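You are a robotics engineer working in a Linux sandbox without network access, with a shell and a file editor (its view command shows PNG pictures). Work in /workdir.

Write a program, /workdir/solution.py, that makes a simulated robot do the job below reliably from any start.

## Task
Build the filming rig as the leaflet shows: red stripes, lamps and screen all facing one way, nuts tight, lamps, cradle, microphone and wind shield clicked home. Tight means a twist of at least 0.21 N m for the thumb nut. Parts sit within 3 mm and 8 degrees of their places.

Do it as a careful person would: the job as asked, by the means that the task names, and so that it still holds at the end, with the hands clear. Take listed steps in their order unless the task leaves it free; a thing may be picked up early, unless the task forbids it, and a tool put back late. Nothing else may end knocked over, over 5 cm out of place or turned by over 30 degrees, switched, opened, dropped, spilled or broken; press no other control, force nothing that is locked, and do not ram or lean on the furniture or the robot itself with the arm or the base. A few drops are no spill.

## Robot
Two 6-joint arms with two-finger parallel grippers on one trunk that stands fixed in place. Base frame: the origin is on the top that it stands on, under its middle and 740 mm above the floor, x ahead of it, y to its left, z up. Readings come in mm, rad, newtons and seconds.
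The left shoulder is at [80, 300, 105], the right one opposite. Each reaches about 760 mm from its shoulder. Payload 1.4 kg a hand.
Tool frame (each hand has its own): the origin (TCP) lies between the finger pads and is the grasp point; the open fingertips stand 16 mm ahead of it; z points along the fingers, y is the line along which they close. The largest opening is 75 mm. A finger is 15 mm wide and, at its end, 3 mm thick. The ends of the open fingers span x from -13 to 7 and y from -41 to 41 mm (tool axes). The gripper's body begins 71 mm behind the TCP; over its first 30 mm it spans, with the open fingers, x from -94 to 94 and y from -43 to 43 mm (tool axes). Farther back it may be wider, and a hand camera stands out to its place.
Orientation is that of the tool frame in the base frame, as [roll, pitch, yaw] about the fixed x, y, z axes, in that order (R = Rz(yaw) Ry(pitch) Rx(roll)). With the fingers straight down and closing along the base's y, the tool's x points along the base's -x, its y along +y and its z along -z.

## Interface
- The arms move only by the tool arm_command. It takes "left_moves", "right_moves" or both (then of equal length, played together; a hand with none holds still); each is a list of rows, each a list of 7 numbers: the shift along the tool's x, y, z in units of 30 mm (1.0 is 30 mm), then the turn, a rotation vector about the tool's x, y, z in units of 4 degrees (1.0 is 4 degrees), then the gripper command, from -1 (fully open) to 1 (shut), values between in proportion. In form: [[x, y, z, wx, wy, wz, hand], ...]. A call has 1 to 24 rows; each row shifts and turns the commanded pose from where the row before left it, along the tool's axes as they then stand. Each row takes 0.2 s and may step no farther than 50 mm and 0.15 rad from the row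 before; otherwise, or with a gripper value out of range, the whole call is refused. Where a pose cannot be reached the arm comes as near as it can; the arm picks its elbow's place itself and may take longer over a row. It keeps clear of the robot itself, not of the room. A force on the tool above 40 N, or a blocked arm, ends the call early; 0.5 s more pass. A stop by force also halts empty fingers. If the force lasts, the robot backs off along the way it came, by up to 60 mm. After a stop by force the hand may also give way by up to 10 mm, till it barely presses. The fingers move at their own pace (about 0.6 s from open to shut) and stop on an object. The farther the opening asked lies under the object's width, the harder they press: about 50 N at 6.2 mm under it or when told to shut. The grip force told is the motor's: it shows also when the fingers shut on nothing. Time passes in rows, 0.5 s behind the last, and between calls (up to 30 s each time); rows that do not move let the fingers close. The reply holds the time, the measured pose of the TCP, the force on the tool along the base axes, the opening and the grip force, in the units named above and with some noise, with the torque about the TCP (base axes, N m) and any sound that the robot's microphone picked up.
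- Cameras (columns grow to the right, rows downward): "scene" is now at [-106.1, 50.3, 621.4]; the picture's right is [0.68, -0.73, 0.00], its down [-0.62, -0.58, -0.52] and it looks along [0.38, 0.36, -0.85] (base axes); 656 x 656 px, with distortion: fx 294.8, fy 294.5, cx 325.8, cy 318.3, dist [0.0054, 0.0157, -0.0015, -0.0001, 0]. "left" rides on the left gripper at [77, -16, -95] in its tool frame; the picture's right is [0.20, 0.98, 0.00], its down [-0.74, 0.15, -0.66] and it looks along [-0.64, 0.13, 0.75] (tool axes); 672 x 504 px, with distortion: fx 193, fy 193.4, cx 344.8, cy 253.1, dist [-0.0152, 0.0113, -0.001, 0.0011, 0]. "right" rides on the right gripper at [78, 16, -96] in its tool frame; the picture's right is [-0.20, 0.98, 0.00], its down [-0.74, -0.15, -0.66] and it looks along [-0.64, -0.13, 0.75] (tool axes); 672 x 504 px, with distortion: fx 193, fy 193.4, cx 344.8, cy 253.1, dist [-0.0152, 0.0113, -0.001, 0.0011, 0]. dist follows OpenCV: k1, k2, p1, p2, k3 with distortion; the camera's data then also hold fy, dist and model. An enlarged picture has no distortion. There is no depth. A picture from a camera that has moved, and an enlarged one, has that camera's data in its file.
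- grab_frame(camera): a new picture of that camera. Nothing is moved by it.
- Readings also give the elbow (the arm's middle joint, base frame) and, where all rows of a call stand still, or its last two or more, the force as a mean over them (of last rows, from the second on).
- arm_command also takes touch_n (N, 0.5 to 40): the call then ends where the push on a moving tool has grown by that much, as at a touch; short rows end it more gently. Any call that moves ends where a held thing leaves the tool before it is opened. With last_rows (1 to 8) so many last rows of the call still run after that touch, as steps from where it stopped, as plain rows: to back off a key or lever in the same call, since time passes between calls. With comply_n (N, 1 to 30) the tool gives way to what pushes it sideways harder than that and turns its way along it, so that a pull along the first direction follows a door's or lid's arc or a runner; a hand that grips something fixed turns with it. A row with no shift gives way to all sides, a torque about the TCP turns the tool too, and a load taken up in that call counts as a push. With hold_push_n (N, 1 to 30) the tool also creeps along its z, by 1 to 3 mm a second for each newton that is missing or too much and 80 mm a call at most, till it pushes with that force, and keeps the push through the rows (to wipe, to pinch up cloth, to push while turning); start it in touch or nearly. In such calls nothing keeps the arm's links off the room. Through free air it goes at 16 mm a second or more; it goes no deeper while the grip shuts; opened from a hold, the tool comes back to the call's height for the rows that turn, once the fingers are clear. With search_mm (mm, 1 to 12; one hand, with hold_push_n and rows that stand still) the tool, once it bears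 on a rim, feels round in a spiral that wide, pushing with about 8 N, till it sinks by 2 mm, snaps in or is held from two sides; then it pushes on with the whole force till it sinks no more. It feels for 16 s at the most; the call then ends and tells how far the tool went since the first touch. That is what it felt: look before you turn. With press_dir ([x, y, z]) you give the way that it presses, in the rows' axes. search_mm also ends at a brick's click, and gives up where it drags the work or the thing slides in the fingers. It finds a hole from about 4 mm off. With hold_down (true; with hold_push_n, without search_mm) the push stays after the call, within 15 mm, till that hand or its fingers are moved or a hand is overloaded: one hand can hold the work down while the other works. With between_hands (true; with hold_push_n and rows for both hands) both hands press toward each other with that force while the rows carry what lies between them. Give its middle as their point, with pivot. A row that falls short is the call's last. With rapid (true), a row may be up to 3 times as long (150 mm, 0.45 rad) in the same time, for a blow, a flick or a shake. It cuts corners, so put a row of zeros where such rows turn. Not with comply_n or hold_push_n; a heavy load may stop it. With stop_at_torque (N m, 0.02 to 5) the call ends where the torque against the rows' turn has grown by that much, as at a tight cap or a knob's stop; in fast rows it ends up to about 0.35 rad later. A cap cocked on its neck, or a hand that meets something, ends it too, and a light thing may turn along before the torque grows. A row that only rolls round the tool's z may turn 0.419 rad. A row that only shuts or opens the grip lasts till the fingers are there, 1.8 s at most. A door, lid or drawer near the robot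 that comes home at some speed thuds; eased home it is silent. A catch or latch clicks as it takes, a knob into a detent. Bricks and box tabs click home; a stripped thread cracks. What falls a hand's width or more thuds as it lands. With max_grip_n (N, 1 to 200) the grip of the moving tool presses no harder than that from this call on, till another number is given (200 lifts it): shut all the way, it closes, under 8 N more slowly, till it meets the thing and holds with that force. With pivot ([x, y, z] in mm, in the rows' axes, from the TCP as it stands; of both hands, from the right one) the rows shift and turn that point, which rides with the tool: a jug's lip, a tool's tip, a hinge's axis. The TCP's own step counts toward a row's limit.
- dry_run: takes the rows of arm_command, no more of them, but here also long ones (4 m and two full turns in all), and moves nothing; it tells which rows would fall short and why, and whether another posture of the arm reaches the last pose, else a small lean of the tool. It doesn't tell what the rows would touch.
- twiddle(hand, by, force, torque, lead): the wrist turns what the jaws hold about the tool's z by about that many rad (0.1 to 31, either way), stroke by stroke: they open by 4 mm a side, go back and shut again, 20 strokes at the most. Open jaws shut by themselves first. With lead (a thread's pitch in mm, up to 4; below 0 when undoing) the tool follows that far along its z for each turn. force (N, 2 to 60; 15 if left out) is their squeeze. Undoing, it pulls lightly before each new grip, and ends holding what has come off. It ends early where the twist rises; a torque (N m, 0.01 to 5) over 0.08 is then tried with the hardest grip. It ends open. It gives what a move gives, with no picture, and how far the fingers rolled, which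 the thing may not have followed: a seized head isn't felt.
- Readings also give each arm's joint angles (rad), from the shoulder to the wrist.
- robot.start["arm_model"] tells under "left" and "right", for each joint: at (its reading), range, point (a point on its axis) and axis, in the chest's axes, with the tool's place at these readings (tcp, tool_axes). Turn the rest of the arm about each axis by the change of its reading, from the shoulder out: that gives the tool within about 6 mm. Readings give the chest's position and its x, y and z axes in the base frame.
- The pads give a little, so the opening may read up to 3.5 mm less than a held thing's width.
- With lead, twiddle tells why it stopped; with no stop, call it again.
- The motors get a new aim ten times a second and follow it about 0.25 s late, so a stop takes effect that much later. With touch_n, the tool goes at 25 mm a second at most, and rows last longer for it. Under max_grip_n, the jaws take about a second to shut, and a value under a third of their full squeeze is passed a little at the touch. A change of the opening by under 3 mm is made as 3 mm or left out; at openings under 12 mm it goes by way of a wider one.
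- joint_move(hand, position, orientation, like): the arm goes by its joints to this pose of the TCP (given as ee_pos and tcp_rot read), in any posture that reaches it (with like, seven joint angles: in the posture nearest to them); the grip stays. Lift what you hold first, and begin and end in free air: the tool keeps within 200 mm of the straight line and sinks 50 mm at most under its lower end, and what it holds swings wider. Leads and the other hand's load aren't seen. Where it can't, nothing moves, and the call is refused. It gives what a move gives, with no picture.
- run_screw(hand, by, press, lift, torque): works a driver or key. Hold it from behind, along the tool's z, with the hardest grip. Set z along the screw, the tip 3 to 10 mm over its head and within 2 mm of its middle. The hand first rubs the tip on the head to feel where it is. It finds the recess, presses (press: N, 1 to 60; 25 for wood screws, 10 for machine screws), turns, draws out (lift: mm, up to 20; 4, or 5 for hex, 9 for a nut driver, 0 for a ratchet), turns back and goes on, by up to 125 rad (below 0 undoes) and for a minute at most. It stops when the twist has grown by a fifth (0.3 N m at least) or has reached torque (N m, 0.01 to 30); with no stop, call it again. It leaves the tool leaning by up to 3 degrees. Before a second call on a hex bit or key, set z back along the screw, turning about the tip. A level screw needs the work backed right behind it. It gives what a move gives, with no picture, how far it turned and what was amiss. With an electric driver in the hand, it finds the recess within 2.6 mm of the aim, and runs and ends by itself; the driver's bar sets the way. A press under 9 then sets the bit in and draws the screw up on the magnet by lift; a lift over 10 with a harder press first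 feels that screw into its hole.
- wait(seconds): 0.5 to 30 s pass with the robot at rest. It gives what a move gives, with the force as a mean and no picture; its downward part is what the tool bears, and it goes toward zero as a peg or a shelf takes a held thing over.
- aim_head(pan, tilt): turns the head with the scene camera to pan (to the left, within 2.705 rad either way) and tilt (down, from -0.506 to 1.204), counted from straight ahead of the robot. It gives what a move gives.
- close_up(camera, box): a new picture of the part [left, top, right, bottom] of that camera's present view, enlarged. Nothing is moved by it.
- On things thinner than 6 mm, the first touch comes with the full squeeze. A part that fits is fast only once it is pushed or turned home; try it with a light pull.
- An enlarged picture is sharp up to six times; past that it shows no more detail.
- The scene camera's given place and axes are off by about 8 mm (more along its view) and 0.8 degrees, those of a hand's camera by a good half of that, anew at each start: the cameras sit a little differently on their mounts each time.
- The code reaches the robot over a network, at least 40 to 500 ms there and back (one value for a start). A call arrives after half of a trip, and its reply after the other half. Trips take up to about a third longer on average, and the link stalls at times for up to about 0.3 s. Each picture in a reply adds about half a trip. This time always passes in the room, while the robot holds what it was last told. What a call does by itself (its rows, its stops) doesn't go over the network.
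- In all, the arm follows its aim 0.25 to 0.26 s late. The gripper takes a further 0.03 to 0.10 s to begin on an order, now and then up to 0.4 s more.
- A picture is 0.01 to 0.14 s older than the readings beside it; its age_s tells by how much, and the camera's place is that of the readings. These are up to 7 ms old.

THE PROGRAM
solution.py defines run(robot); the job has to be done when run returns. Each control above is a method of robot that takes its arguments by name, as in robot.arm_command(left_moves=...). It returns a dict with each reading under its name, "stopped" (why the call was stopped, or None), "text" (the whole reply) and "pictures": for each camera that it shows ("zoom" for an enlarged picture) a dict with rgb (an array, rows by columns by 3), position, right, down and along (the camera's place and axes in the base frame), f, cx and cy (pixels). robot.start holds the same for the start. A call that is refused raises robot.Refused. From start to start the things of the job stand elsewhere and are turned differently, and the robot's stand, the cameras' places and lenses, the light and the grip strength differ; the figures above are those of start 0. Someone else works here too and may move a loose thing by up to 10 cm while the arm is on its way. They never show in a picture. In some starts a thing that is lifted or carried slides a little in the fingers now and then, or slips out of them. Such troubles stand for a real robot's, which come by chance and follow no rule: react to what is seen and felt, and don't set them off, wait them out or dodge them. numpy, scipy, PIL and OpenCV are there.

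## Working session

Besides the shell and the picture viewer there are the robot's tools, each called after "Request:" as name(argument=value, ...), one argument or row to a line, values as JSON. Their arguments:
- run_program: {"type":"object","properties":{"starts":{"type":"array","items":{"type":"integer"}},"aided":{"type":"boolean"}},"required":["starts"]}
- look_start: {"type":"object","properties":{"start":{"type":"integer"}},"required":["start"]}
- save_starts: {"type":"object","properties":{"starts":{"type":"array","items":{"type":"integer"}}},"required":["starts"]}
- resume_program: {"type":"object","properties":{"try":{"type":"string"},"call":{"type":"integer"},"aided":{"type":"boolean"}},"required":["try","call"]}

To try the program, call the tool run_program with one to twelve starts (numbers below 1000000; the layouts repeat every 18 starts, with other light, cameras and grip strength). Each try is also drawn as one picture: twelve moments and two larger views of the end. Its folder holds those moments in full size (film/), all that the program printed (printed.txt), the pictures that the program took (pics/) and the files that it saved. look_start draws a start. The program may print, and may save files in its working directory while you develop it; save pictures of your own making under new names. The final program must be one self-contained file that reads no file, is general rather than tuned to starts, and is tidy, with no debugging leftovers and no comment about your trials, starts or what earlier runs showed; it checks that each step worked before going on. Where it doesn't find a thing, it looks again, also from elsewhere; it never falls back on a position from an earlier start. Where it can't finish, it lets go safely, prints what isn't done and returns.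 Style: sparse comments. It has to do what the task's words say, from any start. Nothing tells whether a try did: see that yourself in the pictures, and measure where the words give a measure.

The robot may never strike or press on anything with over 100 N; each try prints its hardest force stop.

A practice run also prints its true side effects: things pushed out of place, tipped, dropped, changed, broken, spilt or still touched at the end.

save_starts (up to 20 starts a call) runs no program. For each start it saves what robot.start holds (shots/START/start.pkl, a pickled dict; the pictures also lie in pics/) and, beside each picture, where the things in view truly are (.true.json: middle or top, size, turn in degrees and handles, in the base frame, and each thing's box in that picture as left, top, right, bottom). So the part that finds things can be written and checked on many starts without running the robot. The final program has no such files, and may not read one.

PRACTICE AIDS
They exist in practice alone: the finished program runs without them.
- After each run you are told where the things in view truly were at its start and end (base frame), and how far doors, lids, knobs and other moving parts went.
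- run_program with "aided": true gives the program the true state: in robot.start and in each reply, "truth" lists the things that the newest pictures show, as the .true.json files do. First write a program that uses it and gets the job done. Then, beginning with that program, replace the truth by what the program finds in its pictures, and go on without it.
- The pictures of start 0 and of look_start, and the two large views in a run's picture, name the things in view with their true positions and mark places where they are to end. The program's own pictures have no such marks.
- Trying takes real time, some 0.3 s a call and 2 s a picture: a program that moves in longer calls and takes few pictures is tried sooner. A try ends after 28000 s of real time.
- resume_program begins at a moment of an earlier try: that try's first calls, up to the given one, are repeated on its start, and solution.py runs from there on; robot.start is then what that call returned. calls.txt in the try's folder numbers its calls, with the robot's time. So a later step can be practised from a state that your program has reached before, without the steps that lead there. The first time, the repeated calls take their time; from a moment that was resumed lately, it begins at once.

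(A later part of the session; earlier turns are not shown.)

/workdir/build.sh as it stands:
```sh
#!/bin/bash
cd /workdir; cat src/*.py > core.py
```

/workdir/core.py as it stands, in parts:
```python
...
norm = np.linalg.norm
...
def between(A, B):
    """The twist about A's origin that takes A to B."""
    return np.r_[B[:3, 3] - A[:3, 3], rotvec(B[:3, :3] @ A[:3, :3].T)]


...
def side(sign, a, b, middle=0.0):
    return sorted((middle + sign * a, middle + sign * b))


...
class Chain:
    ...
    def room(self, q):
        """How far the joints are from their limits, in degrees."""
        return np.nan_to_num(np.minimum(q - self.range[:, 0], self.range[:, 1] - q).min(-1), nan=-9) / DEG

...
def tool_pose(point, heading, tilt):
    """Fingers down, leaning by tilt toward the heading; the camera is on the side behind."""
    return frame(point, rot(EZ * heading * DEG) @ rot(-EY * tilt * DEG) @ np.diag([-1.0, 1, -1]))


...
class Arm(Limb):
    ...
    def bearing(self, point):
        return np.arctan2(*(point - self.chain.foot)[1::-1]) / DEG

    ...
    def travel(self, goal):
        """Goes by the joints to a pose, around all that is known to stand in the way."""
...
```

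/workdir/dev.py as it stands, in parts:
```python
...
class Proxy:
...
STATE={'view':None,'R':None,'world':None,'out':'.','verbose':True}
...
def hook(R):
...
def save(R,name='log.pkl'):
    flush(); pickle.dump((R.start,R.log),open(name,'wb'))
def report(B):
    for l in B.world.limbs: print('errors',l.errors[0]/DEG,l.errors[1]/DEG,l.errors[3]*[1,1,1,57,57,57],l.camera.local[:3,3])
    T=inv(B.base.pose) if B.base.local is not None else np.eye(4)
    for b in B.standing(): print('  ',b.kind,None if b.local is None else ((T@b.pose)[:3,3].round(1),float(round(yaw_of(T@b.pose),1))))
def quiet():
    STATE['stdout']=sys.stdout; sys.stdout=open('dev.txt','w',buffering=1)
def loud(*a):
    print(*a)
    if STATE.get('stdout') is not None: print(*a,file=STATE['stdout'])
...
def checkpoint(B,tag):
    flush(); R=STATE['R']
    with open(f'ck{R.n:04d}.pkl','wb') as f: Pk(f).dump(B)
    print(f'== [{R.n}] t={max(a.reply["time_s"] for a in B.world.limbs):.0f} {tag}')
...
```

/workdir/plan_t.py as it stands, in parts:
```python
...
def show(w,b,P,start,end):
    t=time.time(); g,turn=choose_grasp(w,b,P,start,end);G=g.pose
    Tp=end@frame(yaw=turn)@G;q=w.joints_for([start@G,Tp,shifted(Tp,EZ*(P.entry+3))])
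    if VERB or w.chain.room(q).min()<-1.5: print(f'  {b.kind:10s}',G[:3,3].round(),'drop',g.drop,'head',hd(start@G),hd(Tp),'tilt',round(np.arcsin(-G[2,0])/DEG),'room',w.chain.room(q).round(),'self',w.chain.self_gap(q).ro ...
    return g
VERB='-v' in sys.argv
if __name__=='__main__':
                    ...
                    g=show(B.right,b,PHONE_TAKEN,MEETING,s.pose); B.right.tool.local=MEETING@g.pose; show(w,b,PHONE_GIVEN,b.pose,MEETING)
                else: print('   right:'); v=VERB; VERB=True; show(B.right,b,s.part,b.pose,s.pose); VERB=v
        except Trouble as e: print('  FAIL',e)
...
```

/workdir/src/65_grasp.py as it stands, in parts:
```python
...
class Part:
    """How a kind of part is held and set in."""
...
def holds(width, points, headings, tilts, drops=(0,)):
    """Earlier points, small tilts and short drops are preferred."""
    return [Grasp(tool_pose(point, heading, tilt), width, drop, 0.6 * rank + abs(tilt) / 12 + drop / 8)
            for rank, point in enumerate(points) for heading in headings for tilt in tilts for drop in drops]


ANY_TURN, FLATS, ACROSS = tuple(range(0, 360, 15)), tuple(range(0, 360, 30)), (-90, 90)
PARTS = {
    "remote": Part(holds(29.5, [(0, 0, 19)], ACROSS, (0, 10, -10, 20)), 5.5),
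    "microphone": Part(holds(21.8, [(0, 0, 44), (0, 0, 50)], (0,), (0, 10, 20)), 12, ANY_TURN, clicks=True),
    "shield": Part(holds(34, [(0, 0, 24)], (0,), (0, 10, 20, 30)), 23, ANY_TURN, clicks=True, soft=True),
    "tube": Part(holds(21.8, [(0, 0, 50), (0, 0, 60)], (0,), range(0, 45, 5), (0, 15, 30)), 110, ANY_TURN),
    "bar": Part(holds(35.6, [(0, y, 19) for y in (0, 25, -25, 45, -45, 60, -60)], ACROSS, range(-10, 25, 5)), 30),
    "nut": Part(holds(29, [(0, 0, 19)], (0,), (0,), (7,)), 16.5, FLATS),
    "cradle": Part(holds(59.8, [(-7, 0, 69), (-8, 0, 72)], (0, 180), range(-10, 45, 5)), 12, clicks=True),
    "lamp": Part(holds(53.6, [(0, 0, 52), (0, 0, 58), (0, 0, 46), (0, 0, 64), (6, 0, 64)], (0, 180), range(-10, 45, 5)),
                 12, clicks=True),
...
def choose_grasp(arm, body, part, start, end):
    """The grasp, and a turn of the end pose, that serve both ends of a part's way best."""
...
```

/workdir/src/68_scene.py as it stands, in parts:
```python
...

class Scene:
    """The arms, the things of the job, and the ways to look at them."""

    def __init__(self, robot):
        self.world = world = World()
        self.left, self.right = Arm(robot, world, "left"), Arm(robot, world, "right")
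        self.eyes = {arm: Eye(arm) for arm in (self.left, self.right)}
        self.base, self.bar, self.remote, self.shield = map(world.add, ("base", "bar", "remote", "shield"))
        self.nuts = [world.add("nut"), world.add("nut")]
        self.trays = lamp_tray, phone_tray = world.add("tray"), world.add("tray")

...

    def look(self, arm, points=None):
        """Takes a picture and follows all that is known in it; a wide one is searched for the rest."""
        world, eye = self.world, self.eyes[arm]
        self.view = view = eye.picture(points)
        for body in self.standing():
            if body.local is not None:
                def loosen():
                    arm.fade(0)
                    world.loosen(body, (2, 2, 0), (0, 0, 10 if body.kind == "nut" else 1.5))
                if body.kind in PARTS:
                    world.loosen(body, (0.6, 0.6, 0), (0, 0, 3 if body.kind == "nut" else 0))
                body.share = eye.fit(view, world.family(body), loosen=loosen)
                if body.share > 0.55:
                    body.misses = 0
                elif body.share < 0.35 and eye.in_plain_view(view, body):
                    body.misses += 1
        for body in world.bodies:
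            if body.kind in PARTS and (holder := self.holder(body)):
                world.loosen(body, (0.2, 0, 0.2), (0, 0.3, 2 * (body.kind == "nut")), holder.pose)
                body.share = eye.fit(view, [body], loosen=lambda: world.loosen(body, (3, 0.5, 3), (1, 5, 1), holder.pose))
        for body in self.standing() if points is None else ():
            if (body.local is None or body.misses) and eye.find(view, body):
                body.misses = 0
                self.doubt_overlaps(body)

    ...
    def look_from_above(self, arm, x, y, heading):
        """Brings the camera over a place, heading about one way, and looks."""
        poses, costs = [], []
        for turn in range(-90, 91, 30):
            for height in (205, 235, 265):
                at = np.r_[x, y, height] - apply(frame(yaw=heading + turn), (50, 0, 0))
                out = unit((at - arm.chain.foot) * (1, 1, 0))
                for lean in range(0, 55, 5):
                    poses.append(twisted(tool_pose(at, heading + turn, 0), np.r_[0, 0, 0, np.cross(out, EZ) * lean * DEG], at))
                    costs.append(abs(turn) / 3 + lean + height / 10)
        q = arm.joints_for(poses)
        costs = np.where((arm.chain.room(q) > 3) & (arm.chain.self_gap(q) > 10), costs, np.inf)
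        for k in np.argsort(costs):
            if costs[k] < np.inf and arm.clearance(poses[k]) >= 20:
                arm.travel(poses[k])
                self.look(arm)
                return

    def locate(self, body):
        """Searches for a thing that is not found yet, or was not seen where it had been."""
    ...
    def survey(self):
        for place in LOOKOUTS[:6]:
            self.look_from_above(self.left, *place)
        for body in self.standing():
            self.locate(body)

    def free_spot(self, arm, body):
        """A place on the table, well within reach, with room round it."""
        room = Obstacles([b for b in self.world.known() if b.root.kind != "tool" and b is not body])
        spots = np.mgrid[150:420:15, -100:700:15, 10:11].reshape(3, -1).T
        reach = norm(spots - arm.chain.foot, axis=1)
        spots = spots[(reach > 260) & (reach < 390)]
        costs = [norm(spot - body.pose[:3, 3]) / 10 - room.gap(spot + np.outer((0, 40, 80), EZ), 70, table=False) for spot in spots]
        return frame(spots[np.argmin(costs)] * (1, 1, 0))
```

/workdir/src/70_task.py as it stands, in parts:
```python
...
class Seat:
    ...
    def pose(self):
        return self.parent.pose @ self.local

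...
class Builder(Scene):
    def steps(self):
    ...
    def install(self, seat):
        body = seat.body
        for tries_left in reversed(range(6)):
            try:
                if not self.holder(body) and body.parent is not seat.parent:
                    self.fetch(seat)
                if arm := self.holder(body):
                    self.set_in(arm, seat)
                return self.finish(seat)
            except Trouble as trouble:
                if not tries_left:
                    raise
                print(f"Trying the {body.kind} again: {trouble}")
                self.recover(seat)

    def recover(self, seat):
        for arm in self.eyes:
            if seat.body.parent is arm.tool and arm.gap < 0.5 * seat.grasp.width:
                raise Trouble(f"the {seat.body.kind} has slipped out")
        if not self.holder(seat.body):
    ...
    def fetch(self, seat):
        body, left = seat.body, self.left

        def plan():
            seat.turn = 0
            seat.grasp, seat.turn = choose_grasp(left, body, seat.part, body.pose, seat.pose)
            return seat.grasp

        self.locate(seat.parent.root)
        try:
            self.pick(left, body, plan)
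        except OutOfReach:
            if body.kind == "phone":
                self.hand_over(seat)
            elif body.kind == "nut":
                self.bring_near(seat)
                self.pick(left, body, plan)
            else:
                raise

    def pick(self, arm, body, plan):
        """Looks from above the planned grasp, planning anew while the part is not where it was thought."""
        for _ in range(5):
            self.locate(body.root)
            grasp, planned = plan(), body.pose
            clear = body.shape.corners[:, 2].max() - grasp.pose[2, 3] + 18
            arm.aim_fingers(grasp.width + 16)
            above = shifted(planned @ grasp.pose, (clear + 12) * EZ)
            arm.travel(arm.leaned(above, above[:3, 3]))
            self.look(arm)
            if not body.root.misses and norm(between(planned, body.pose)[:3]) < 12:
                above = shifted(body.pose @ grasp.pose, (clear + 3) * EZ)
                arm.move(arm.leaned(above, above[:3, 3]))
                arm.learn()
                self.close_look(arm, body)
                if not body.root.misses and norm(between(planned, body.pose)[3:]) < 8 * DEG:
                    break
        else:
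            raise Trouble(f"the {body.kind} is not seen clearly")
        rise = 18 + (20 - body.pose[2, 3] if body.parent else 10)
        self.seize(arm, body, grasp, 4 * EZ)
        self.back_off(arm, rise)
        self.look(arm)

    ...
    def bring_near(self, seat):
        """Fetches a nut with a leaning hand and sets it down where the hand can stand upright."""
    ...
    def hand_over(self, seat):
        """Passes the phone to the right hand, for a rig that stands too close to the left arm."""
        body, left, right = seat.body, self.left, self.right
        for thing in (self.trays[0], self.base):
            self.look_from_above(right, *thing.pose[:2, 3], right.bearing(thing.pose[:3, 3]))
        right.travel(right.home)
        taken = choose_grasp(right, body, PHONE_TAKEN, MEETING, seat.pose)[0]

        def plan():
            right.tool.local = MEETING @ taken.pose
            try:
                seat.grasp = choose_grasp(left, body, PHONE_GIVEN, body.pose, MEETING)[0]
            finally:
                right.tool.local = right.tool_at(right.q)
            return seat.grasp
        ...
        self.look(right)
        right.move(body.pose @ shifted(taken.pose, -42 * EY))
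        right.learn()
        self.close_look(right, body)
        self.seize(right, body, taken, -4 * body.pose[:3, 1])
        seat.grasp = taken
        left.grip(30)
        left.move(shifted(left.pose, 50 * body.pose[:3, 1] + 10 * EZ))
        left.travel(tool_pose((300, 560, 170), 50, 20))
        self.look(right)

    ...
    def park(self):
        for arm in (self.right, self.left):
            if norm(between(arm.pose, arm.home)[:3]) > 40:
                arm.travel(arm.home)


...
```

```bash
cd /workdir && python3 - <<'EOF'
p='src/65_grasp.py'; s=open(p).read()
s=s.replace('''"cradle": Part(holds(59.8, [(-7, 0, 69), (-8, 0, 72)], (0, 180), range(-10, 45, 5)), 12, clicks=True),''',
'''"cradle": Part(holds(59.8, [(-7, 0, 69), (-8, 0, 72)], (0, 180), range(-10, 45, 5))
                   + holds(17.2, [(0, 0, 48)], ACROSS, range(-20, 35, 5)), 12, clicks=True),''')
open(p,'w').write(s)
p='plan_t.py'; s=open(p).read()
s=s.replace("print('   right:'); v=VERB; VERB=True; show(B.right,b,s.part,b.pose,s.pose); VERB=v","show(B.right,b,s.part,b.pose,s.pose)")
s=s.replace("if VERB or w.chain.room(q).min()<-1.5: print(f'  {b.kind:10s}'","if VERB or w.side=='right' and b.kind!='phone' or b.kind in KINDS: print(f'  {w.side[0]} {b.kind:10s}'")
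s=s.replace("VERB='-v' in sys.argv","VERB='-v' in sys.argv; KINDS=[a for a in sys.argv if a in PARTS]")
open(p,'w').write(s)
EOF
./build.sh && (python3 plan_t.py $(for i in 0 1 2 3 4 5 6 7 8; do echo $i:-6 $i:0 $i:6 $i:11 $i:12; done) > /tmp/p1.txt & python3 plan_t.py $(for i in 9 10 11 12 13 14 15 16 17; do echo $i:-6 $i:0 $i:6 $i:11 $i:12; done) > /tmp/p2.txt; wait; cat /tmp/p1.txt /tmp/p2.txt | grep -B1 -v ^start | grep -v '^--' | head -40); python3 plan_t.py cradle 0:0 1:-5 1:0 2:0 4:0 | cut -c1-150
```

```text
start 3:-6 [240. 400.   0.]
  FAIL no way to hold the lamp
  r battery    [ 0.  0. 52.] drop 4 head 92 90 tilt 50 room [72. 48. 39.] self [297. 243. 215.] roll [-14. -10.] 0.1s
  r filter     [ 0.  0. 57.] drop 8 head 92 90 tilt 55 room [65. 59. 43.] self [309. 269. 232.] roll [-17. -11.] 0.1s
start 3:0 [240. 400.   0.]
  r battery    [ 0.  0. 52.] drop 4 head 92 90 tilt 50 room [72. 48. 39.] self [297. 243. 215.] roll [-14. -10.] 0.1s
start 3:6 [240. 400.   0.]
  r battery    [ 0.  0. 52.] drop 4 head 92 90 tilt 50 room [72. 48. 39.] self [297. 243. 215.] roll [-14. -10.] 0.1s
start 3:11 [240. 400.   0.]
  r battery    [ 0.  0. 52.] drop 4 head 92 90 tilt 50 room [72. 48. 39.] self [297. 243. 215.] roll [-14. -10.] 0.1s
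start 3:12 [240. 400.   0.]
  r battery    [ 0.  0. 52.] drop 4 head 92 90 tilt 50 room [72. 48. 39.] self [297. 243. 215.] roll [-14. -10.] 0.1s
start 0:0 [240. 400.   0.]
  l cradle     [ 0.  0. 48.] drop 0 head 98 90 tilt 10 room [21. 10.  7.] self [188.  76.  80.] roll [27. 50.] 0.0s
start 1:-5 [240. 400.   0.]
  l cradle     [ 0.  0. 48.] drop 0 head 65 90 tilt 15 room [22.  6.  3.] self [165.  62.  68.] roll [-6. 54.] 0.0s
start 1:0 [240. 400.   0.]
  l cradle     [ 0.  0. 48.] drop 0 head 65 90 tilt 10 room [17. 10.  7.] self [149.  75.  80.] roll [-6. 50.] 0.0s
start 2:0 [240. 300.   0.]
  l cradle     [-8.  0. 72.] drop 0 head 8 0 tilt 25 room [35. 12. 10.] self [172.  18.  26.] roll [-59.  -0.] 0.0s
start 4:0 [240. 350.   0.]
  l cradle     [ 0.  0. 48.] drop 0 head 92 90 tilt 5 room [22.  5.  2.] self [170.  60.  65.] roll [18. 60.] 0.0s
```

```bash
cd /workdir && python3 - <<'EOF'
p='src/65_grasp.py'; s=open(p).read()
s=s.replace('holds(17.2, [(0, 0, 48)], ACROSS, range(-20, 35, 5))','holds(19.6, [(0, 0, 34)], ACROSS, range(-20, 35, 5))')
open(p,'w').write(s)
p='src/68_scene.py'; s=open(p).read()
s=s.replace('''    def look(self, arm, points=None):''','''    def make_way(self, arm):
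        """Takes the other hand out of the space between the arms."""
        other, aside = (self.right, self.right.home) if arm is self.left else (self.left, LEFT_ASIDE)
        if norm(between(other.pose, aside)[:3]) > 80:
            other.travel(aside)

    def look(self, arm, points=None):''')
s=s.replace('''        for k in np.argsort(costs):
            if costs[k] < np.inf and arm.clearance''','''        self.make_way(arm)
        for k in np.argsort(costs):
            if costs[k] < np.inf and arm.clearance''')
s=s.replace('''

class Scene:''','''LEFT_ASIDE = tool_pose((300, 560, 170), 50, 20)


class Scene:''')
s=s.replace('''    def free_spot(self''','''    def calibrate_right(self):
        """Lets the right hand look at what the left one has found, to learn its own errors."""
        for thing in (self.trays[0], self.base):
            self.look_from_above(self.right, *thing.pose[:2, 3], self.right.bearing(thing.pose[:3, 3]))

    def free_spot(self''')
open(p,'w').write(s)
p='src/70_task.py'; s=open(p).read()
s=s.replace('''        body, left = seat.body, self.left

        def plan():
            seat.turn = 0
            seat.grasp, seat.turn = choose_grasp(left, body, seat.part, body.pose, seat.pose)
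            return seat.grasp

        self.locate(seat.parent.root)
        try:
            self.pick(left, body, plan)
        except OutOfReach:
            if body.kind == "phone":
                self.hand_over(seat)
            elif body.kind == "nut":
                self.bring_near(seat)
                self.pick(left, body, plan)
            else:
                raise
''','''        body = seat.body

        def plan(arm):
            seat.turn = 0
            seat.grasp, seat.turn = choose_grasp(arm, body, seat.part, body.pose, seat.pose)
            return seat.grasp

        self.locate(seat.parent.root)
        try:
            self.pick(self.left, body, plan)
        except OutOfReach:
            if body.kind == "nut":
                self.bring_near(seat)
                self.pick(self.left, body, plan)
            else:
                self.calibrate_right()
                self.hand_over(seat) if body.kind == "phone" else self.pick(self.right, body, plan)
''')
s=s.replace('''            grasp, planned = plan(), body.pose
''','''            self.make_way(arm)
            grasp, planned = plan(arm), body.pose
''')
s=s.replace('''        def plan():
            nonlocal spot''','''        def plan(_):
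            nonlocal spot''')
s=s.replace('''        for thing in (self.trays[0], self.base):
            self.look_from_above(right, *thing.pose[:2, 3], right.bearing(thing.pose[:3, 3]))
        right.travel(right.home)
        taken =''','''        taken =''')
s=s.replace('''        def plan():
            right.tool.local''','''        def plan(_):
            right.tool.local''')
s=s.replace("        left.travel(tool_pose((300, 560, 170), 50, 20))\n","        self.make_way(right)\n")
open(p,'w').write(s)
EOF
./build.sh && python3 plan_t.py cradle 0:0 1:-5 1:0 2:0 2:-5 2:4 4:0 | cut -c1-150
cat > solution.py <<'EOF'
import sys; sys.path.insert(0,'/workdir')
from dev import *
def run(robot):
    quiet(); R=Proxy(robot); hook(R); t0=time.time()
    try:
        B=Builder(R); B.survey(); report(B); checkpoint(B,'survey')
        for k,seat in enumerate(B.steps()):
            STATE['seat']=seat; B.install(seat); checkpoint(B,f'{k} {seat.body.kind} done')
        B.park(); report(B); loud('finished')
    except Exception:
        loud(traceback.format_exc()[-600:])
    loud('calls',R.n,'pics',R.npic,'real',round(time.time()-t0),{k:v.round() for k,v in R.times.items()})
    save(R)
EOF
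```

```text
start 0:0 [240. 400.   0.]
  l cradle     [ 0.  0. 34.] drop 0 head 98 90 tilt 15 room [32. 14. 11.] self [217.  69.  74.] roll [27. 54.] 0.0s
start 1:-5 [240. 400.   0.]
  l cradle     [ 0.  0. 34.] drop 0 head 65 90 tilt 20 room [34. 10.  7.] self [195.  54.  61.] roll [-6. 57.] 0.0s
start 1:0 [240. 400.   0.]
  l cradle     [ 0.  0. 34.] drop 0 head 65 90 tilt 20 room [39. 15. 12.] self [211.  66.  72.] roll [-6. 57.] 0.0s
start 2:0 [240. 300.   0.]
  l cradle     [-8.  0. 72.] drop 0 head 8 0 tilt 25 room [35. 12. 10.] self [172.  18.  26.] roll [-59.  -0.] 0.0s
start 2:-5 [240. 300.   0.]
  l cradle     [-8.  0. 72.] drop 0 head 8 0 tilt 20 room [27.  5.  2.] self [158.  13.  19.] roll [-58.  -0.] 0.0s
start 2:4 [240. 300.   0.]
  l cradle     [-7.  0. 69.] drop 0 head 8 0 tilt 20 room [37. 15. 12.] self [185.  27.  34.] roll [-58.  -0.] 0.0s
start 4:0 [240. 350.   0.]
  l cradle     [ 0.  0. 34.] drop 0 head 92 90 tilt 0 room [18.  7.  4.] self [160.  55.  60.] roll [17. 56.] 0.0s
```

Request:
run_program(
  starts=[2,3,4,8],
  aided=true,
)

```text
start 2: the program ran to its end; ended at 747 s after 471 calls; force stops 0; side effects: rig nut1 is still touched; picture: runs/022_start2/film.png
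truly, at the start (base frame, mm): rig base middle [240.0, 300.0, 61.0], turned 90.0 degrees; cross bar middle [406.0, 304.0, 7.0], turned 95.0 degrees; spacer tube middle [263.0, 601.0, 44.0], turned 98.0 degrees; battery pack middle [195.0, -82.0, 31.0], turned 93.0 degrees; warm filter middle [245.0, -79.0, 35.0], turned 93.0 degrees; spacer tube middle [255.0, 662.0, 44.0], turned 98.0 degrees; battery pack middle [190.0, 14.0, 31.0], turned 93.0 degrees; warm filter middle [240.0, 17.0, 35.0], turned 93.0 degrees; smartphone middle [149.0, 585.0, 40.0], turned 98.0 degrees; shutter remote middle [408.0, 3.0, 9.0], turned 126.0 degrees; thumb nut middle [412.0, 511.0, 8.0], turned 68.0 degrees; video lamp middle [132.0, -85.0, 44.0], turned 93.0 degrees; thumb nut middle [393.0, 589.0, 8.0], turned 110.0 degrees; video lamp middle [126.0, 11.0, 44.0], turned 93.0 degrees; phone cradle middle [204.0, 593.0, 45.0], turned 98.0 degrees; stick microphone middle [272.0, 539.0, 49.0], turned 98.0 degrees
truly, at the end (base frame, mm): rig base middle [240.0, 300.0, 61.0], turned 90.0 degrees; cross bar middle [200.0, 301.0, 113.0], turned 90.0 degrees; spacer tube middle [201.0, 225.0, 52.0], turned 45.0 degrees; battery pack middle [195.0, -82.0, 31.0], turned 93.0 degrees; warm filter middle [245.0, -79.0, 35.0], turned 93.0 degrees; spacer tube middle [200.0, 375.0, 52.0], turned 90.0 degrees; battery pack middle [190.0, 14.0, 31.0], turned 93.0 degrees; warm filter middle [240.0, 17.0, 35.0], turned 93.0 degrees; shutter remote middle [271.0, 344.0, 21.0], turned 90.0 degrees; thumb nut middle [412.0, 511.0, 8.0], turned 68.0 degrees; video lamp middle [132.0, -85.0, 44.0], turned 93.0 degrees; thumb nut middle [199.0, 225.0, 128.0], turned 45.0 degrees; video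 lamp middle [126.0, 11.0, 44.0], turned 93.0 degrees; phone cradle middle [204.0, 593.0, 45.0], turned 98.0 degrees; stick microphone middle [270.0, 250.0, 55.0], turned 60.0 degrees; wind shield middle [270.0, 250.0, 91.0], turned 128.0 degrees
Traceback (most recent call last):
  File "solution.py", line 8, in run
    STATE['seat']=seat; B.install(seat); checkpoint(B,f'{k} {seat.body.kind} done')
                        ~~~~~~~~~^^^^^^
  File "/workdir/core.py", line 1460, in install
    self.set_in(arm, seat)
    ~~~~~~~~~~~^^^^^^^^^^^
  File "/workdir/core.py", line 1608, in set_in
    self.enter(arm, seat)
    ~~~~~~~~~~^^^^^^^^^^^
  File "/workdir/core.py", line 1648, in enter
    raise Trouble(f"the {body.kind} does not go in")
core.Trouble: the nut does not go in

calls 471 pics 126 real 1477 {'arm_command': array([ 345., 1183.]), 'grab_frame': array([40., 69.]), 'close_up': array([ 86., 120.])}

start 3: the program ran to its end; ended at 191 s after 129 calls; force stops 0; side effects: rig shield is still touched; picture: runs/022_start3/film.png
truly, at the start (base frame, mm): rig base middle [240.0, 400.0, 61.0], turned 90.0 degrees; cross bar middle [406.0, 391.0, 7.0], turned 74.0 degrees; spacer tube middle [248.0, 705.0, 44.0], turned 76.0 degrees; battery pack middle [203.0, 108.0, 31.0], turned 92.0 degrees; warm filter middle [253.0, 110.0, 35.0], turned 92.0 degrees; spacer tube middle [264.0, 765.0, 44.0], turned 76.0 degrees; battery pack middle [200.0, 204.0, 31.0], turned 92.0 degrees; warm filter middle [250.0, 206.0, 35.0], turned 92.0 degrees; smartphone middle [137.0, 734.0, 40.0], turned 76.0 degrees; shutter remote middle [345.0, 73.0, 9.0], turned 92.0 degrees; thumb nut middle [384.0, 620.0, 8.0], turned 124.0 degrees; video lamp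 middle [139.0, 107.0, 44.0], turned 92.0 degrees; thumb nut middle [341.0, 686.0, 8.0], turned 119.0 degrees; video lamp middle [136.0, 203.0, 44.0], turned 92.0 degrees; phone cradle middle [190.0, 720.0, 45.0], turned 76.0 degrees; stick microphone middle [233.0, 645.0, 49.0], turned 76.0 degrees
truly, at the end (base frame, mm): rig base middle [240.0, 400.0, 61.0], turned 90.0 degrees; cross bar middle [406.0, 391.0, 7.0], turned 74.0 degrees; spacer tube middle [248.0, 705.0, 44.0], turned 76.0 degrees; battery pack middle [203.0, 108.0, 31.0], turned 92.0 degrees; warm filter middle [253.0, 110.0, 35.0], turned 92.0 degrees; spacer tube middle [264.0, 765.0, 44.0], turned 76.0 degrees; battery pack middle [200.0, 204.0, 31.0], turned 92.0 degrees; warm filter middle [250.0, 206.0, 35.0], turned 92.0 degrees; smartphone middle [137.0, 734.0, 40.0], turned 76.0 degrees; thumb nut middle [384.0, 620.0, 8.0], turned 124.0 degrees; video lamp middle [139.0, 107.0, 44.0], turned 92.0 degrees; thumb nut middle [341.0, 686.0, 8.0], turned 119.0 degrees; video lamp middle [136.0, 203.0, 44.0], turned 92.0 degrees; phone cradle middle [190.0, 720.0, 45.0], turned 76.0 degrees; stick microphone middle [270.0, 350.0, 55.0], turned 15.0 degrees; wind shield middle [332.0, 180.0, 20.0], turned 90.0 degrees
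^^^^^^^^^^^^^^^^^^^^^
  File "/workdir/core.py", line 1535, in seize
    arm.grip(grasp.width - 4.5 if PARTS[body.kind].soft else 0)
    ~~~~~~~~^^^^^^^^^^^^^^^^^^^^^^^^^^^^^^^^^^^^^^^^^^^^^^^^^^^
  File "/workdir/core.py", line 889, in grip
    self.play(self.target + self.lead)
    ~~~~~~~~~^^^^^^^^^^^^^^^^^^^^^^^^^
  File "/workdir/dev.py", line 65, in play2
    try: play(s,*a,**k)
         ~~~~^^^^^^^^^^
  File "/workdir/core.py", line 875, in play
    raise Trouble(reason)
core.Trouble: stopped in row 1 (left hand): the held thing left the tool; the commanded pose is now the measured one

calls 129 pics 40 real 311 {'arm_command': array([ 89., 198.]), 'grab_frame': array([20., 32.]), 'close_up': array([20., 28.])}

start 4: the program ran to its end; ended at 182 s after 125 calls; force stops 0; side effects: rig shield is still touched; picture: runs/022_start4/film.png
truly, at the start (base frame, mm): rig base middle [240.0, 350.0, 61.0], turned 90.0 degrees; cross bar middle [363.0, 356.0, 7.0], turned 93.0 degrees; spacer tube middle [238.0, 681.0, 44.0], turned 92.0 degrees; battery pack middle [205.0, -23.0, 31.0], turned 90.0 degrees; warm filter middle [255.0, -23.0, 35.0], turned 90.0 degrees; spacer tube middle [235.0, 743.0, 44.0], turned 92.0 degrees; battery pack middle [205.0, 73.0, 31.0], turned 90.0 degrees; warm filter middle [255.0, 73.0, 35.0], turned 90.0 degrees; smartphone middle [123.0, 677.0, 40.0], turned 92.0 degrees; shutter remote middle [437.0, 62.0, 9.0], turned 70.0 degrees; thumb nut middle [345.0, 557.0, 8.0], turned 108.0 degrees; video lamp middle [141.0, -22.0, 44.0], turned 90.0 degrees; thumb nut middle [363.0, 637.0, 8.0], turned 112.0 degrees; video lamp middle [141.0, 74.0, 44.0], turned 90.0 degrees; phone cradle middle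 [178.0, 679.0, 45.0], turned 92.0 degrees; stick microphone middle [240.0, 619.0, 49.0], turned 92.0 degrees
truly, at the end (base frame, mm): rig base middle [240.0, 350.0, 61.0], turned 90.0 degrees; cross bar middle [363.0, 356.0, 7.0], turned 93.0 degrees; spacer tube middle [238.0, 681.0, 44.0], turned 92.0 degrees; battery pack middle [205.0, -23.0, 31.0], turned 90.0 degrees; warm filter middle [255.0, -23.0, 35.0], turned 90.0 degrees; spacer tube middle [235.0, 743.0, 44.0], turned 92.0 degrees; battery pack middle [205.0, 73.0, 31.0], turned 90.0 degrees; warm filter middle [255.0, 73.0, 35.0], turned 90.0 degrees; smartphone middle [123.0, 677.0, 40.0], turned 92.0 degrees; thumb nut middle [345.0, 557.0, 8.0], turned 108.0 degrees; video lamp middle [141.0, -22.0, 44.0], turned 90.0 degrees; thumb nut middle [363.0, 637.0, 8.0], turned 112.0 degrees; video lamp middle [141.0, 74.0, 44.0], turned 90.0 degrees; phone cradle middle [178.0, 679.0, 45.0], turned 92.0 degrees; stick microphone middle [270.0, 300.0, 55.0], turned 60.0 degrees; wind shield middle [359.0, 139.0, 20.0], turned 79.0 degrees
^^^^^^^^^^^^^^^^^^^^^
  File "/workdir/core.py", line 1535, in seize
    arm.grip(grasp.width - 4.5 if PARTS[body.kind].soft else 0)
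    ~~~~~~~~^^^^^^^^^^^^^^^^^^^^^^^^^^^^^^^^^^^^^^^^^^^^^^^^^^^
  File "/workdir/core.py", line 889, in grip
    self.play(self.target + self.lead)
    ~~~~~~~~~^^^^^^^^^^^^^^^^^^^^^^^^^
  File "/workdir/dev.py", line 65, in play2
    try: play(s,*a,**k)
         ~~~~^^^^^^^^^^
  File "/workdir/core.py", line 875, in play
    raise Trouble(reason)
core.Trouble: stopped in row 1 (left hand): the held thing left the tool; the commanded pose is now the measured one

calls 125 pics 40 real 304 {'arm_command': array([ 85., 195.]), 'grab_frame': array([20., 33.]), 'close_up': array([20., 27.])}

start 8: the program ran to its end; ended at 76 s after 27 calls; force stops 0; side effects: none; picture: runs/022_start8/film.png
truly, at the start (base frame, mm): rig base middle [240.0, 400.0, 61.0], turned 90.0 degrees; cross bar middle [425.0, 402.0, 7.0], turned 85.0 degrees; spacer tube middle [271.0, 707.0, 44.0], turned 77.0 degrees; battery pack middle [233.0, 59.0, 31.0], turned 119.0 degrees; warm filter middle [277.0, 83.0, 35.0], turned 119.0 degrees; spacer tube middle [285.0, 767.0, 44.0], turned 77.0 degrees; battery pack middle [186.0, 142.0, 31.0], turned 119.0 degrees; warm filter middle [230.0, 167.0, 35.0], turned 119.0 degrees; smartphone middle [159.0, 733.0, 40.0], turned 77.0 degrees; shutter remote middle [369.0, 94.0, 9.0], turned 122.0 degrees; thumb nut middle [272.0, 570.0, 8.0], turned 99.0 degrees; video lamp middle [177.0, 27.0, 44.0], turned 119.0 degrees; thumb nut middle [405.0, 716.0, 8.0], turned 60.0 degrees; video lamp middle [130.0, 111.0, 44.0], turned 119.0 degrees; phone cradle middle [212.0, 720.0, 45.0], turned 77.0 degrees; stick microphone middle [257.0, 646.0, 49.0], turned 77.0 degrees
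truly, at the end (base frame, mm): rig base middle [240.0, 400.0, 61.0], turned 90.0 degrees; cross bar middle [425.0, 402.0, 7.0], turned 85.0 degrees; battery pack middle [233.0, 59.0, 31.0], turned 119.0 degrees; warm filter middle [277.0, 83.0, 35.0], turned 119.0 degrees; battery pack middle [186.0, 142.0, 31.0], turned 119.0 degrees; warm filter middle [230.0, 167.0, 35.0], turned 119.0 degrees; smartphone middle [159.0, 733.0, 40.0], turned 77.0 degrees; shutter remote middle [269.0, 446.0, 21.0], turned 90.0 degrees; video lamp middle [177.0, 27.0, 44.0], turned 119.0 degrees; video lamp middle [130.0, 111.0, 44.0], turned 119.0 degrees; phone cradle middle [212.0, 720.0, 45.0], turned 77.0 degrees; wind shield middle [387.0, 184.0, 20.0], turned 90.0 degrees; phone holder middle [217.0, 719.0, 10.0], turned 77.0 degrees; leaflet middle [-19.0, 635.0, 133.0], turned 87.0 degrees; lamp holder middle [201.0, 95.0, 10.0], turned 119.0 degrees
w 2 (left hand): the held thing left the tool; the commanded pose is now the measured one

During handling of the above exception, another exception occurred:

Traceback (most recent call last):
  File "solution.py", line 8, in run
    STATE['seat']=seat; B.install(seat); checkpoint(B,f'{k} {seat.body.kind} done')
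                        ~~~~~~~~~^^^^^^
  File "/workdir/core.py", line 1466, in install
    self.recover(seat)
    ~~~~~~~~~~~~^^^^^^
  File "/workdir/core.py", line 1471, in recover
    raise Trouble(f"the {seat.body.kind} has slipped out")
core.Trouble: the remote has slipped out

calls 27 pics 10 real 125 {'arm_command': array([17., 74.]), 'grab_frame': array([ 8., 13.]), 'close_up': array([2., 4.])}
```

```bash
cd /workdir && echo START8; tail -32 runs/022_start8/dev.txt | cut -c1-220 | head -22; echo START3; grep -n "== " runs/022_start3/dev.txt; awk '/== .*microphone done/{f=1} f' runs/022_start3/dev.txt | cut -c1-200 | head -40
```

```text
START8
== [14] t=50 survey
  [16] t60 fetch/pick/travel at [355.  98.  50.] F [1. 1. 0.] gap 46.1 0.1
   [17] fit remote+0 0.80 moved [-0.2 -0.7 -0.1] 0.1deg 0.1s
  [18] t62 pick/move/follow at [353.  97.  40.] F [-2.  2.  0.] gap 46.1 0.1
   [19] fit remote+0 0.70 moved [ 0.3 -0.3  0.4] 0.1deg 0.1s
  [20] t64 seize/move/follow at [355.  95.  24.] F [-1.  1.  2.] gap 46.1 0.1
   [21] fit remote+0 0.68 moved [-0.2  0.2  0.2] 0.0deg 0.1s
   [21] agreement remote 0.73
  [22] t65 settle/move/follow at [354.  96.  19.] F [0. 1. 0.] gap 46.1 0.2
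  [23] t66 pick/seize/grip at [353.  96.  19.] F [-1.  1. -0.] gap 29.3 54.1
  [24] t68 back_off/move/follow at [353.  96.  42.] F [-1.  0. -0.] gap 29.3 53.5
   [25] fit remote+0 0.81 moved [-0.2  0.2 -0.3] 0.2deg 0.1s
  [26] t74 set_in/enter/travel at [252. 446.  70.] F [1. 1. 1.] gap 29.3 54.1 OFF [-0.8 -2.2 38.5] [-0.3  0.4  0.4]
   [27] STOP stopped in row 2 (left hand): the held thing left the tool; the commanded pose is now the measured one
  [27] t76 set_in/enter/travel at [262. 448.  54.] F [ 0. -0. -0.] gap 0.0 41.0 OFF [ 9.9  0.8 22.9] [ 0.3 -2.1 -0.4] stopped in row 2 (left hand): the held thing left the tool; the commanded pose is now the measured one
Trying the remote again: stopped in row 2 (left hand): the held thing left the tool; the commanded pose is now the measured one
w 2 (left hand): the held thing left the tool; the commanded pose is now the measured one

During handling of the above exception, another exception occurred:

Traceback (most recent call last):
  File "solution.py", line 8, in run
START3
25:== [14] t=50 survey
56:== [41] t=89 0 remote done
90:== [69] t=128 1 microphone done
== [69] t=128 1 microphone done
  [70] t132 fetch/pick/travel at [329. 175.  70.] F [-2.  1. -1.] gap 49.7 0.1
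   [71] fit base+2 0.82 moved [ 2.1  0.6 -1.2] 0.2deg 0.2s
   [71] fit shield+0 0.75 moved [ 0.4  0.5 -1.5] 0.4deg 0.1s
  [72] t134 pick/move/follow at [332. 174.  64.] F [-1.  1.  2.] gap 49.7 0.1
   [73] fit shield+0 0.89 moved [0.1 0.2 0.2] 0.0deg 0.0s
  [74] t136 seize/move/follow at [330. 173.  28.] F [ 1. -0.  1.] gap 49.7 0.1
   [75] fit shield+0 0.89 moved [-0.1 -0.1  0.4] 0.1deg 0.0s
   [75] agreement shield 0.92
  [76] t137 settle/move/follow at [330. 174.  25.] F [ 0. -1.  0.] gap 49.7 0.0
  [77] t138 pick/seize/grip at [329. 174.  24.] F [0. 0. 1.] gap 28.1 3.1
Trying the shield again: the fingers missed the shield
  [78] t140 install/recover/grip at [329. 174.  24.] F [1. 1. 2.] gap 42.1 0.0
  [79] t142 back_off/move/follow at [329. 174.  61.] F [-1.  1. -1.] gap 42.1 0.0
  [80] t143 fetch/pick/travel at [330. 174.  67.] F [-1.  1. -1.] gap 50.2 0.0
   [81] fit base+2 0.81 moved [0.1 1.7 0.5] 0.3deg 0.2s
   [81] fit shield+0 0.83 moved [ 0.7  0.4 -1.5] 0.3deg 0.1s
  [82] t145 pick/move/follow at [331. 173.  62.] F [-0. -0.  1.] gap 50.2 0.0
   [83] fit shield+0 0.90 moved [ 0.7 -0.4 -0. ] 0.1deg 0.0s
  [84] t146 seize/move/follow at [331. 173.  31.] F [-0.  0.  1.] gap 50.2 0.1
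   [85] fit shield+0 0.90 moved [-0.4  0.4  0.2] 0.0deg 0.0s
   [85] agreement shield 0.92
  [86] t148 settle/move/follow at [330. 174.  24.] F [-2.  2.  1.] gap 50.2 0.1
   [87] STOP stopped in row 1 (left hand): the held thing left the tool; the commanded pose is now the measured one
  [87] t149 pick/seize/grip at [330. 174.  24.] F [ 0. -0.  1.] gap 28.1 3.0 stopped in row 1 (left hand): the held thing left the tool; the commanded pose is now the measured one
Trying the shield again: stopped in row 1 (left hand): the held thing left the tool; the commanded pose is now the measured one
  [88] t150 install/recover/grip at [330. 174.  24.] F [-0.  0.  0.] gap 42.1 0.0
  [89] t152 back_off/move/follow at [330. 174.  61.] F [ 1.  0. -0.] gap 42.1 0.1
  [90] t153 fetch/pick/travel at [330. 173.  67.] F [-3.  2. -1.] gap 50.0 0.0
   [91] fit base+2 0.82 moved [ 0.1  0.3 -0.5] 0.2deg 0.2s
   [91] fit shield+0 0.76 moved [-0.3  0.3 -0.1] 0.2deg 0.1s
  [92] t155 pick/move/follow at [331. 173.  62.] F [-0.  1.  1.] gap 50.0 0.1
   [93] fit shield+0 0.86 moved [ 0.4 -0.3  0.1] 0.1deg 0.0s
  [94] t156 seize/move/follow at [330. 174.  30.] F [-0.  0.  1.] gap 50.0 0.1
   [95] fit shield+0 0.89 moved [-0.   0.1  0. ] 0.1deg 0.0s
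   [95] agreement shield 0.91
  [96] t158 settle/move/follow at [331. 174.  23.] F [-1.  1.  0.] gap 50.0 0.0
  [97] t158 settle/move/follow at [330. 174.  23.] F [ 1. -0.  0.] gap 50.0 0.1
   [98] STOP stopped in row 1 (left hand): the held thing left the tool; the commanded pose is now the measured one
  [98] t160 pick/seize/grip at [330. 174.  22.] F [ 0. -0. -1.] gap 29.4 2.4 stopped in row 1 (left hand): the held thing left the tool; the commanded pose is now the measured one
```

View /workdir/runs/022_start8/film.png

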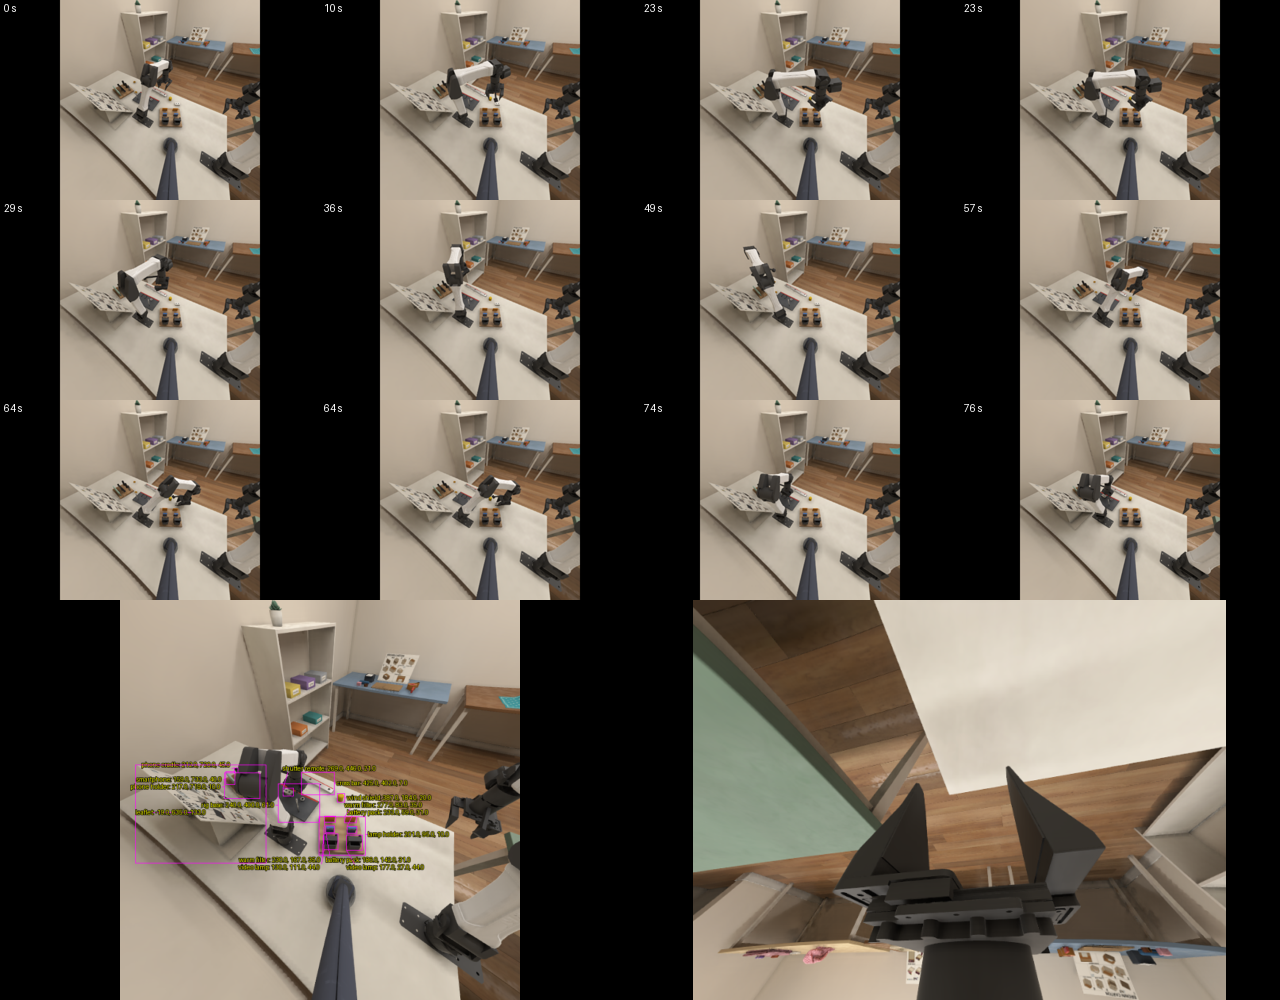

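```bash
cd /workdir && grep "== " runs/022_start2/dev.txt; awk '/== .*microphone done/{f=1} /== .*shield done/{f=0} f' runs/022_start2/dev.txt | grep -v " fit " | cut -c1-170 | tail -32;  awk '/== .*4 tube done/{f=1} /== .*bar done/{f=0} f' runs/022_start2/dev.txt | cut -c1-200 | tail -28
```

```text
== [14] t=62 survey
== [40] t=102 0 remote done
== [66] t=139 1 microphone done
== [109] t=192 2 shield done
== [137] t=238 3 tube done
== [164] t=282 4 tube done
== [190] t=322 5 bar done
  [73] t149 settle/move/follow at [369.  77.  24.] F [1. 1. 0.] gap 49.6 0.1
   [74] STOP stopped in row 1 (left hand): the held thing left the tool; the commanded pose is now the measured one
  [74] t150 pick/seize/grip at [370.  77.  29.] F [-1.  1.  0.] gap 29.8 0.2 stopped in row 1 (left hand): the held thing left the tool; the commanded pose is now the mea
Trying the shield again: stopped in row 1 (left hand): the held thing left the tool; the commanded pose is now the measured one
  [75] t152 install/recover/grip at [369.  77.  28.] F [1. 1. 1.] gap 42.2 0.0
  [76] t154 back_off/move/follow at [369.  77.  62.] F [-1.  1. -0.] gap 42.2 0.0
  [77] t155 fetch/pick/travel at [370.  76.  67.] F [-1.  0.  1.] gap 50.4 0.0
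  [79] t157 pick/move/follow at [372.  75.  60.] F [0. 0. 0.] gap 50.4 0.0
  [81] t159 seize/move/follow at [373.  75.  26.] F [ 2. -1. -0.] gap 50.4 0.1
   [82] agreement shield 0.94
  [83] t160 settle/move/follow at [373.  76.  24.] F [-3.  3. -2.] gap 50.4 0.0
  [84] t162 pick/seize/grip at [373.  75.  25.] F [-0.  0.  0.] gap 29.6 1.7
  [85] t163 back_off/move/follow at [372.  75.  48.] F [-3.  2. -2.] gap 29.6 2.6
  [87] t168 set_in/enter/travel at [243. 248. 135.] F [ 0. -0.  1.] gap 29.6 1.9 OFF [-1.3 -0.1 37.1] [ 0.6  0.9 -0.1]
  [89] t170 enter/move/follow at [245. 247. 128.] F [ 2. -2.  2.] gap 31.3 11.8 OFF [-0.  -1.1 30.1] [ 0.5  0.7 -0.1]
  [91] t172 enter/move/follow at [246. 248. 123.] F [-2. -0. -0.] gap 33.0 31.7 OFF [ 0.2  1.1 27.7] [ 0.1 -0.2  0.1]
  [93] t173 enter/move/follow at [246. 248. 119.] F [-3.  0. -2.] gap 33.0 31.6 OFF [-0.5  0.9 24.5] [ 0.4 -0.2 -0.2]
  [94] t174 enter/move/follow at [246. 247. 118.] F [-0.  1. -0.] gap 33.0 31.3 OFF [-0.5 -0.1 23.8] [-0.2  0.2  0. ]
  [95] t176 enter/move/follow at [247. 247. 113.] F [-0. -0.  0.] gap 33.0 31.4 OFF [ 0.6 -0.3 18.8] [-0.1  0.1 -0.1]
  [96] t177 set_in/move/follow at [247. 247.  97.] F [1. 0. 3.] gap 33.0 31.6 OFF [ 0.7 -0.4  2.6] [-0.1 -0.  -0.1]
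  [97] t178 set_in/move/follow at [248. 247.  97.] F [-1. -0.  5.] gap 33.0 31.9 OFF [ 1.  -0.5  2.2] [-0.1 -0.1 -0.1]
  [98] t179 set_in/move/follow at [247. 247.  98.] F [ 0.  0. -2.] gap 33.0 31.9 OFF [0.2 0.  3.2] [-0.1  0.  -0.1]
  [99] t180 install/set_in/grip at [247. 247.  97.] F [0. 0. 1.] gap 43.9 0.1
  [100] t183 back_off/move/follow at [248. 246. 138.] F [-1.  0. -1.] gap 43.9 0.0
  [102] t185 finish/press_on/grip at [249. 247. 138.] F [ 0.  1. -1.] gap 7.8 0.1
  [103] t186 settle/move/follow at [246. 247. 136.] F [ 1. -0.  1.] gap 7.8 0.1
  [104] t187 press_on/move/follow at [246. 247. 129.] F [ 1. -0.  2.] gap 7.8 0.2
  [105] t188 press_on/move/follow at [246. 248. 128.] F [-2. -1.  8.] gap 7.8 0.1
  [106] t189 press_on/move/follow at [246. 248. 127.] F [-0. -0. 14.] gap 7.8 0.0
   [107] SOUND heard snap
  [107] t190 press_on/move/follow at [247. 247. 126.] F [-1.  0. 16.] gap 7.8 0.1 heard: snap
  [108] t192 press_on/move/follow at [246. 247. 139.] F [-1.  1. -0.] gap 7.8 0.0
   [172] fit base+5 0.78 moved [ 0.  -0.2 -0. ] 0.1deg 0.2s
   [172] fit bar+0 0.80 moved [-0.2 -0.1 -0.1] 0.0deg 0.2s
   [172] agreement bar 0.87
  [173] t299 settle/move/follow at [382. 300.  19.] F [ 0. -0.  0.] gap 51.9 0.1
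  [174] t301 pick/seize/grip at [382. 300.  18.] F [ 0. -0.  2.] gap 35.7 59.0
  [175] t302 back_off/move/follow at [379. 299.  36.] F [-3.  1. -6.] gap 35.7 58.3
   [176] fit base+5 0.69 moved [-1.   0.6  1.5] 0.3deg 0.3s
   [176] fit bar+0 0.76 moved [-0.1  0.2  0. ] 1.0deg 0.1s
  [177] t308 set_in/enter/travel at [176. 295. 154.] F [ 1. -0. -3.] gap 35.7 59.3 OFF [-1.  -1.6 44. ] [-0.4  1.  -0.2]
   [178] fit base+5 0.76 moved [-0.4  1.4 -1. ] 0.3deg 0.2s
   [178] fit tray+6 0.33 moved [0. 0. 0.] 0.0deg 0.2s
   [178] fit bar+0 0.73 moved [-0.1 -0.1  0.2] 0.1deg 0.1s
  [179] t310 enter/move/follow at [176. 295. 146.] F [ 2.  0. -2.] gap 35.7 59.2 OFF [-1.3 -2.5 36.5] [-0.3  1.4 -0.3]
   [180] fit base+5 0.83 moved [ 0.5 -0.2  0.3] 0.2deg 0.3s
   [180] fit tray+6 0.33 moved [-0.  0. -0.] 0.0deg 0.2s
   [180] fit bar+0 0.70 moved [ 0.1  0.1 -0.1] 0.1deg 0.1s
  [181] t312 enter/move/follow at [177. 296. 143.] F [ 1. -0. -3.] gap 35.7 59.3 OFF [ 0.5 -0.6 33.5] [-0.   0.7  0.3]
   [182] fit base+5 0.81 moved [-0.6 -0.1  0.2] 0.1deg 0.3s
   [182] fit tray+6 0.34 moved [-0.  0.  0.] 0.0deg 0.2s
   [182] fit bar+0 0.70 moved [ 0.  0. -0.] 0.1deg 0.1s
  [183] t314 enter/move/follow at [176. 297. 142.] F [ 1. -0. -3.] gap 35.7 58.6 OFF [-0.6  0.1 31.9] [0.1 0.2 0.1]
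  [184] t316 enter/move/follow at [177. 297. 134.] F [ 1. -1. -4.] gap 35.7 59.1 OFF [ 0.   0.5 24.1] [ 0. -0. -0.]
  [185] t317 set_in/move/follow at [176. 298. 124.] F [-2. -2. 16.] gap 35.7 59.7 OFF [-1.   1.  14.1] [-0.5 -1.5 -0. ]
  [186] t319 set_in/move/follow at [176. 297. 124.] F [-1.  1.  4.] gap 35.7 59.6 OFF [-0.3  0.2 14.4] [-0.4 -1.1 -0.2]
  [187] t320 set_in/move/follow at [176. 297. 125.] F [-0.  0. -4.] gap 35.7 59.0 OFF [-0.6  0.7 15. ] [-0.2 -0.8 -0.1]
  [188] t321 install/set_in/grip at [177. 299. 125.] F [-0.  0. -1.] gap 45.8 0.0
  [189] t322 back_off/move/follow at [177. 298. 148.] F [-1.  2. -3.] gap 45.8 0.0
   [190] fit base+6 0.59 moved [-0.9  0.8  0.3] 0.1deg 0.3s
```

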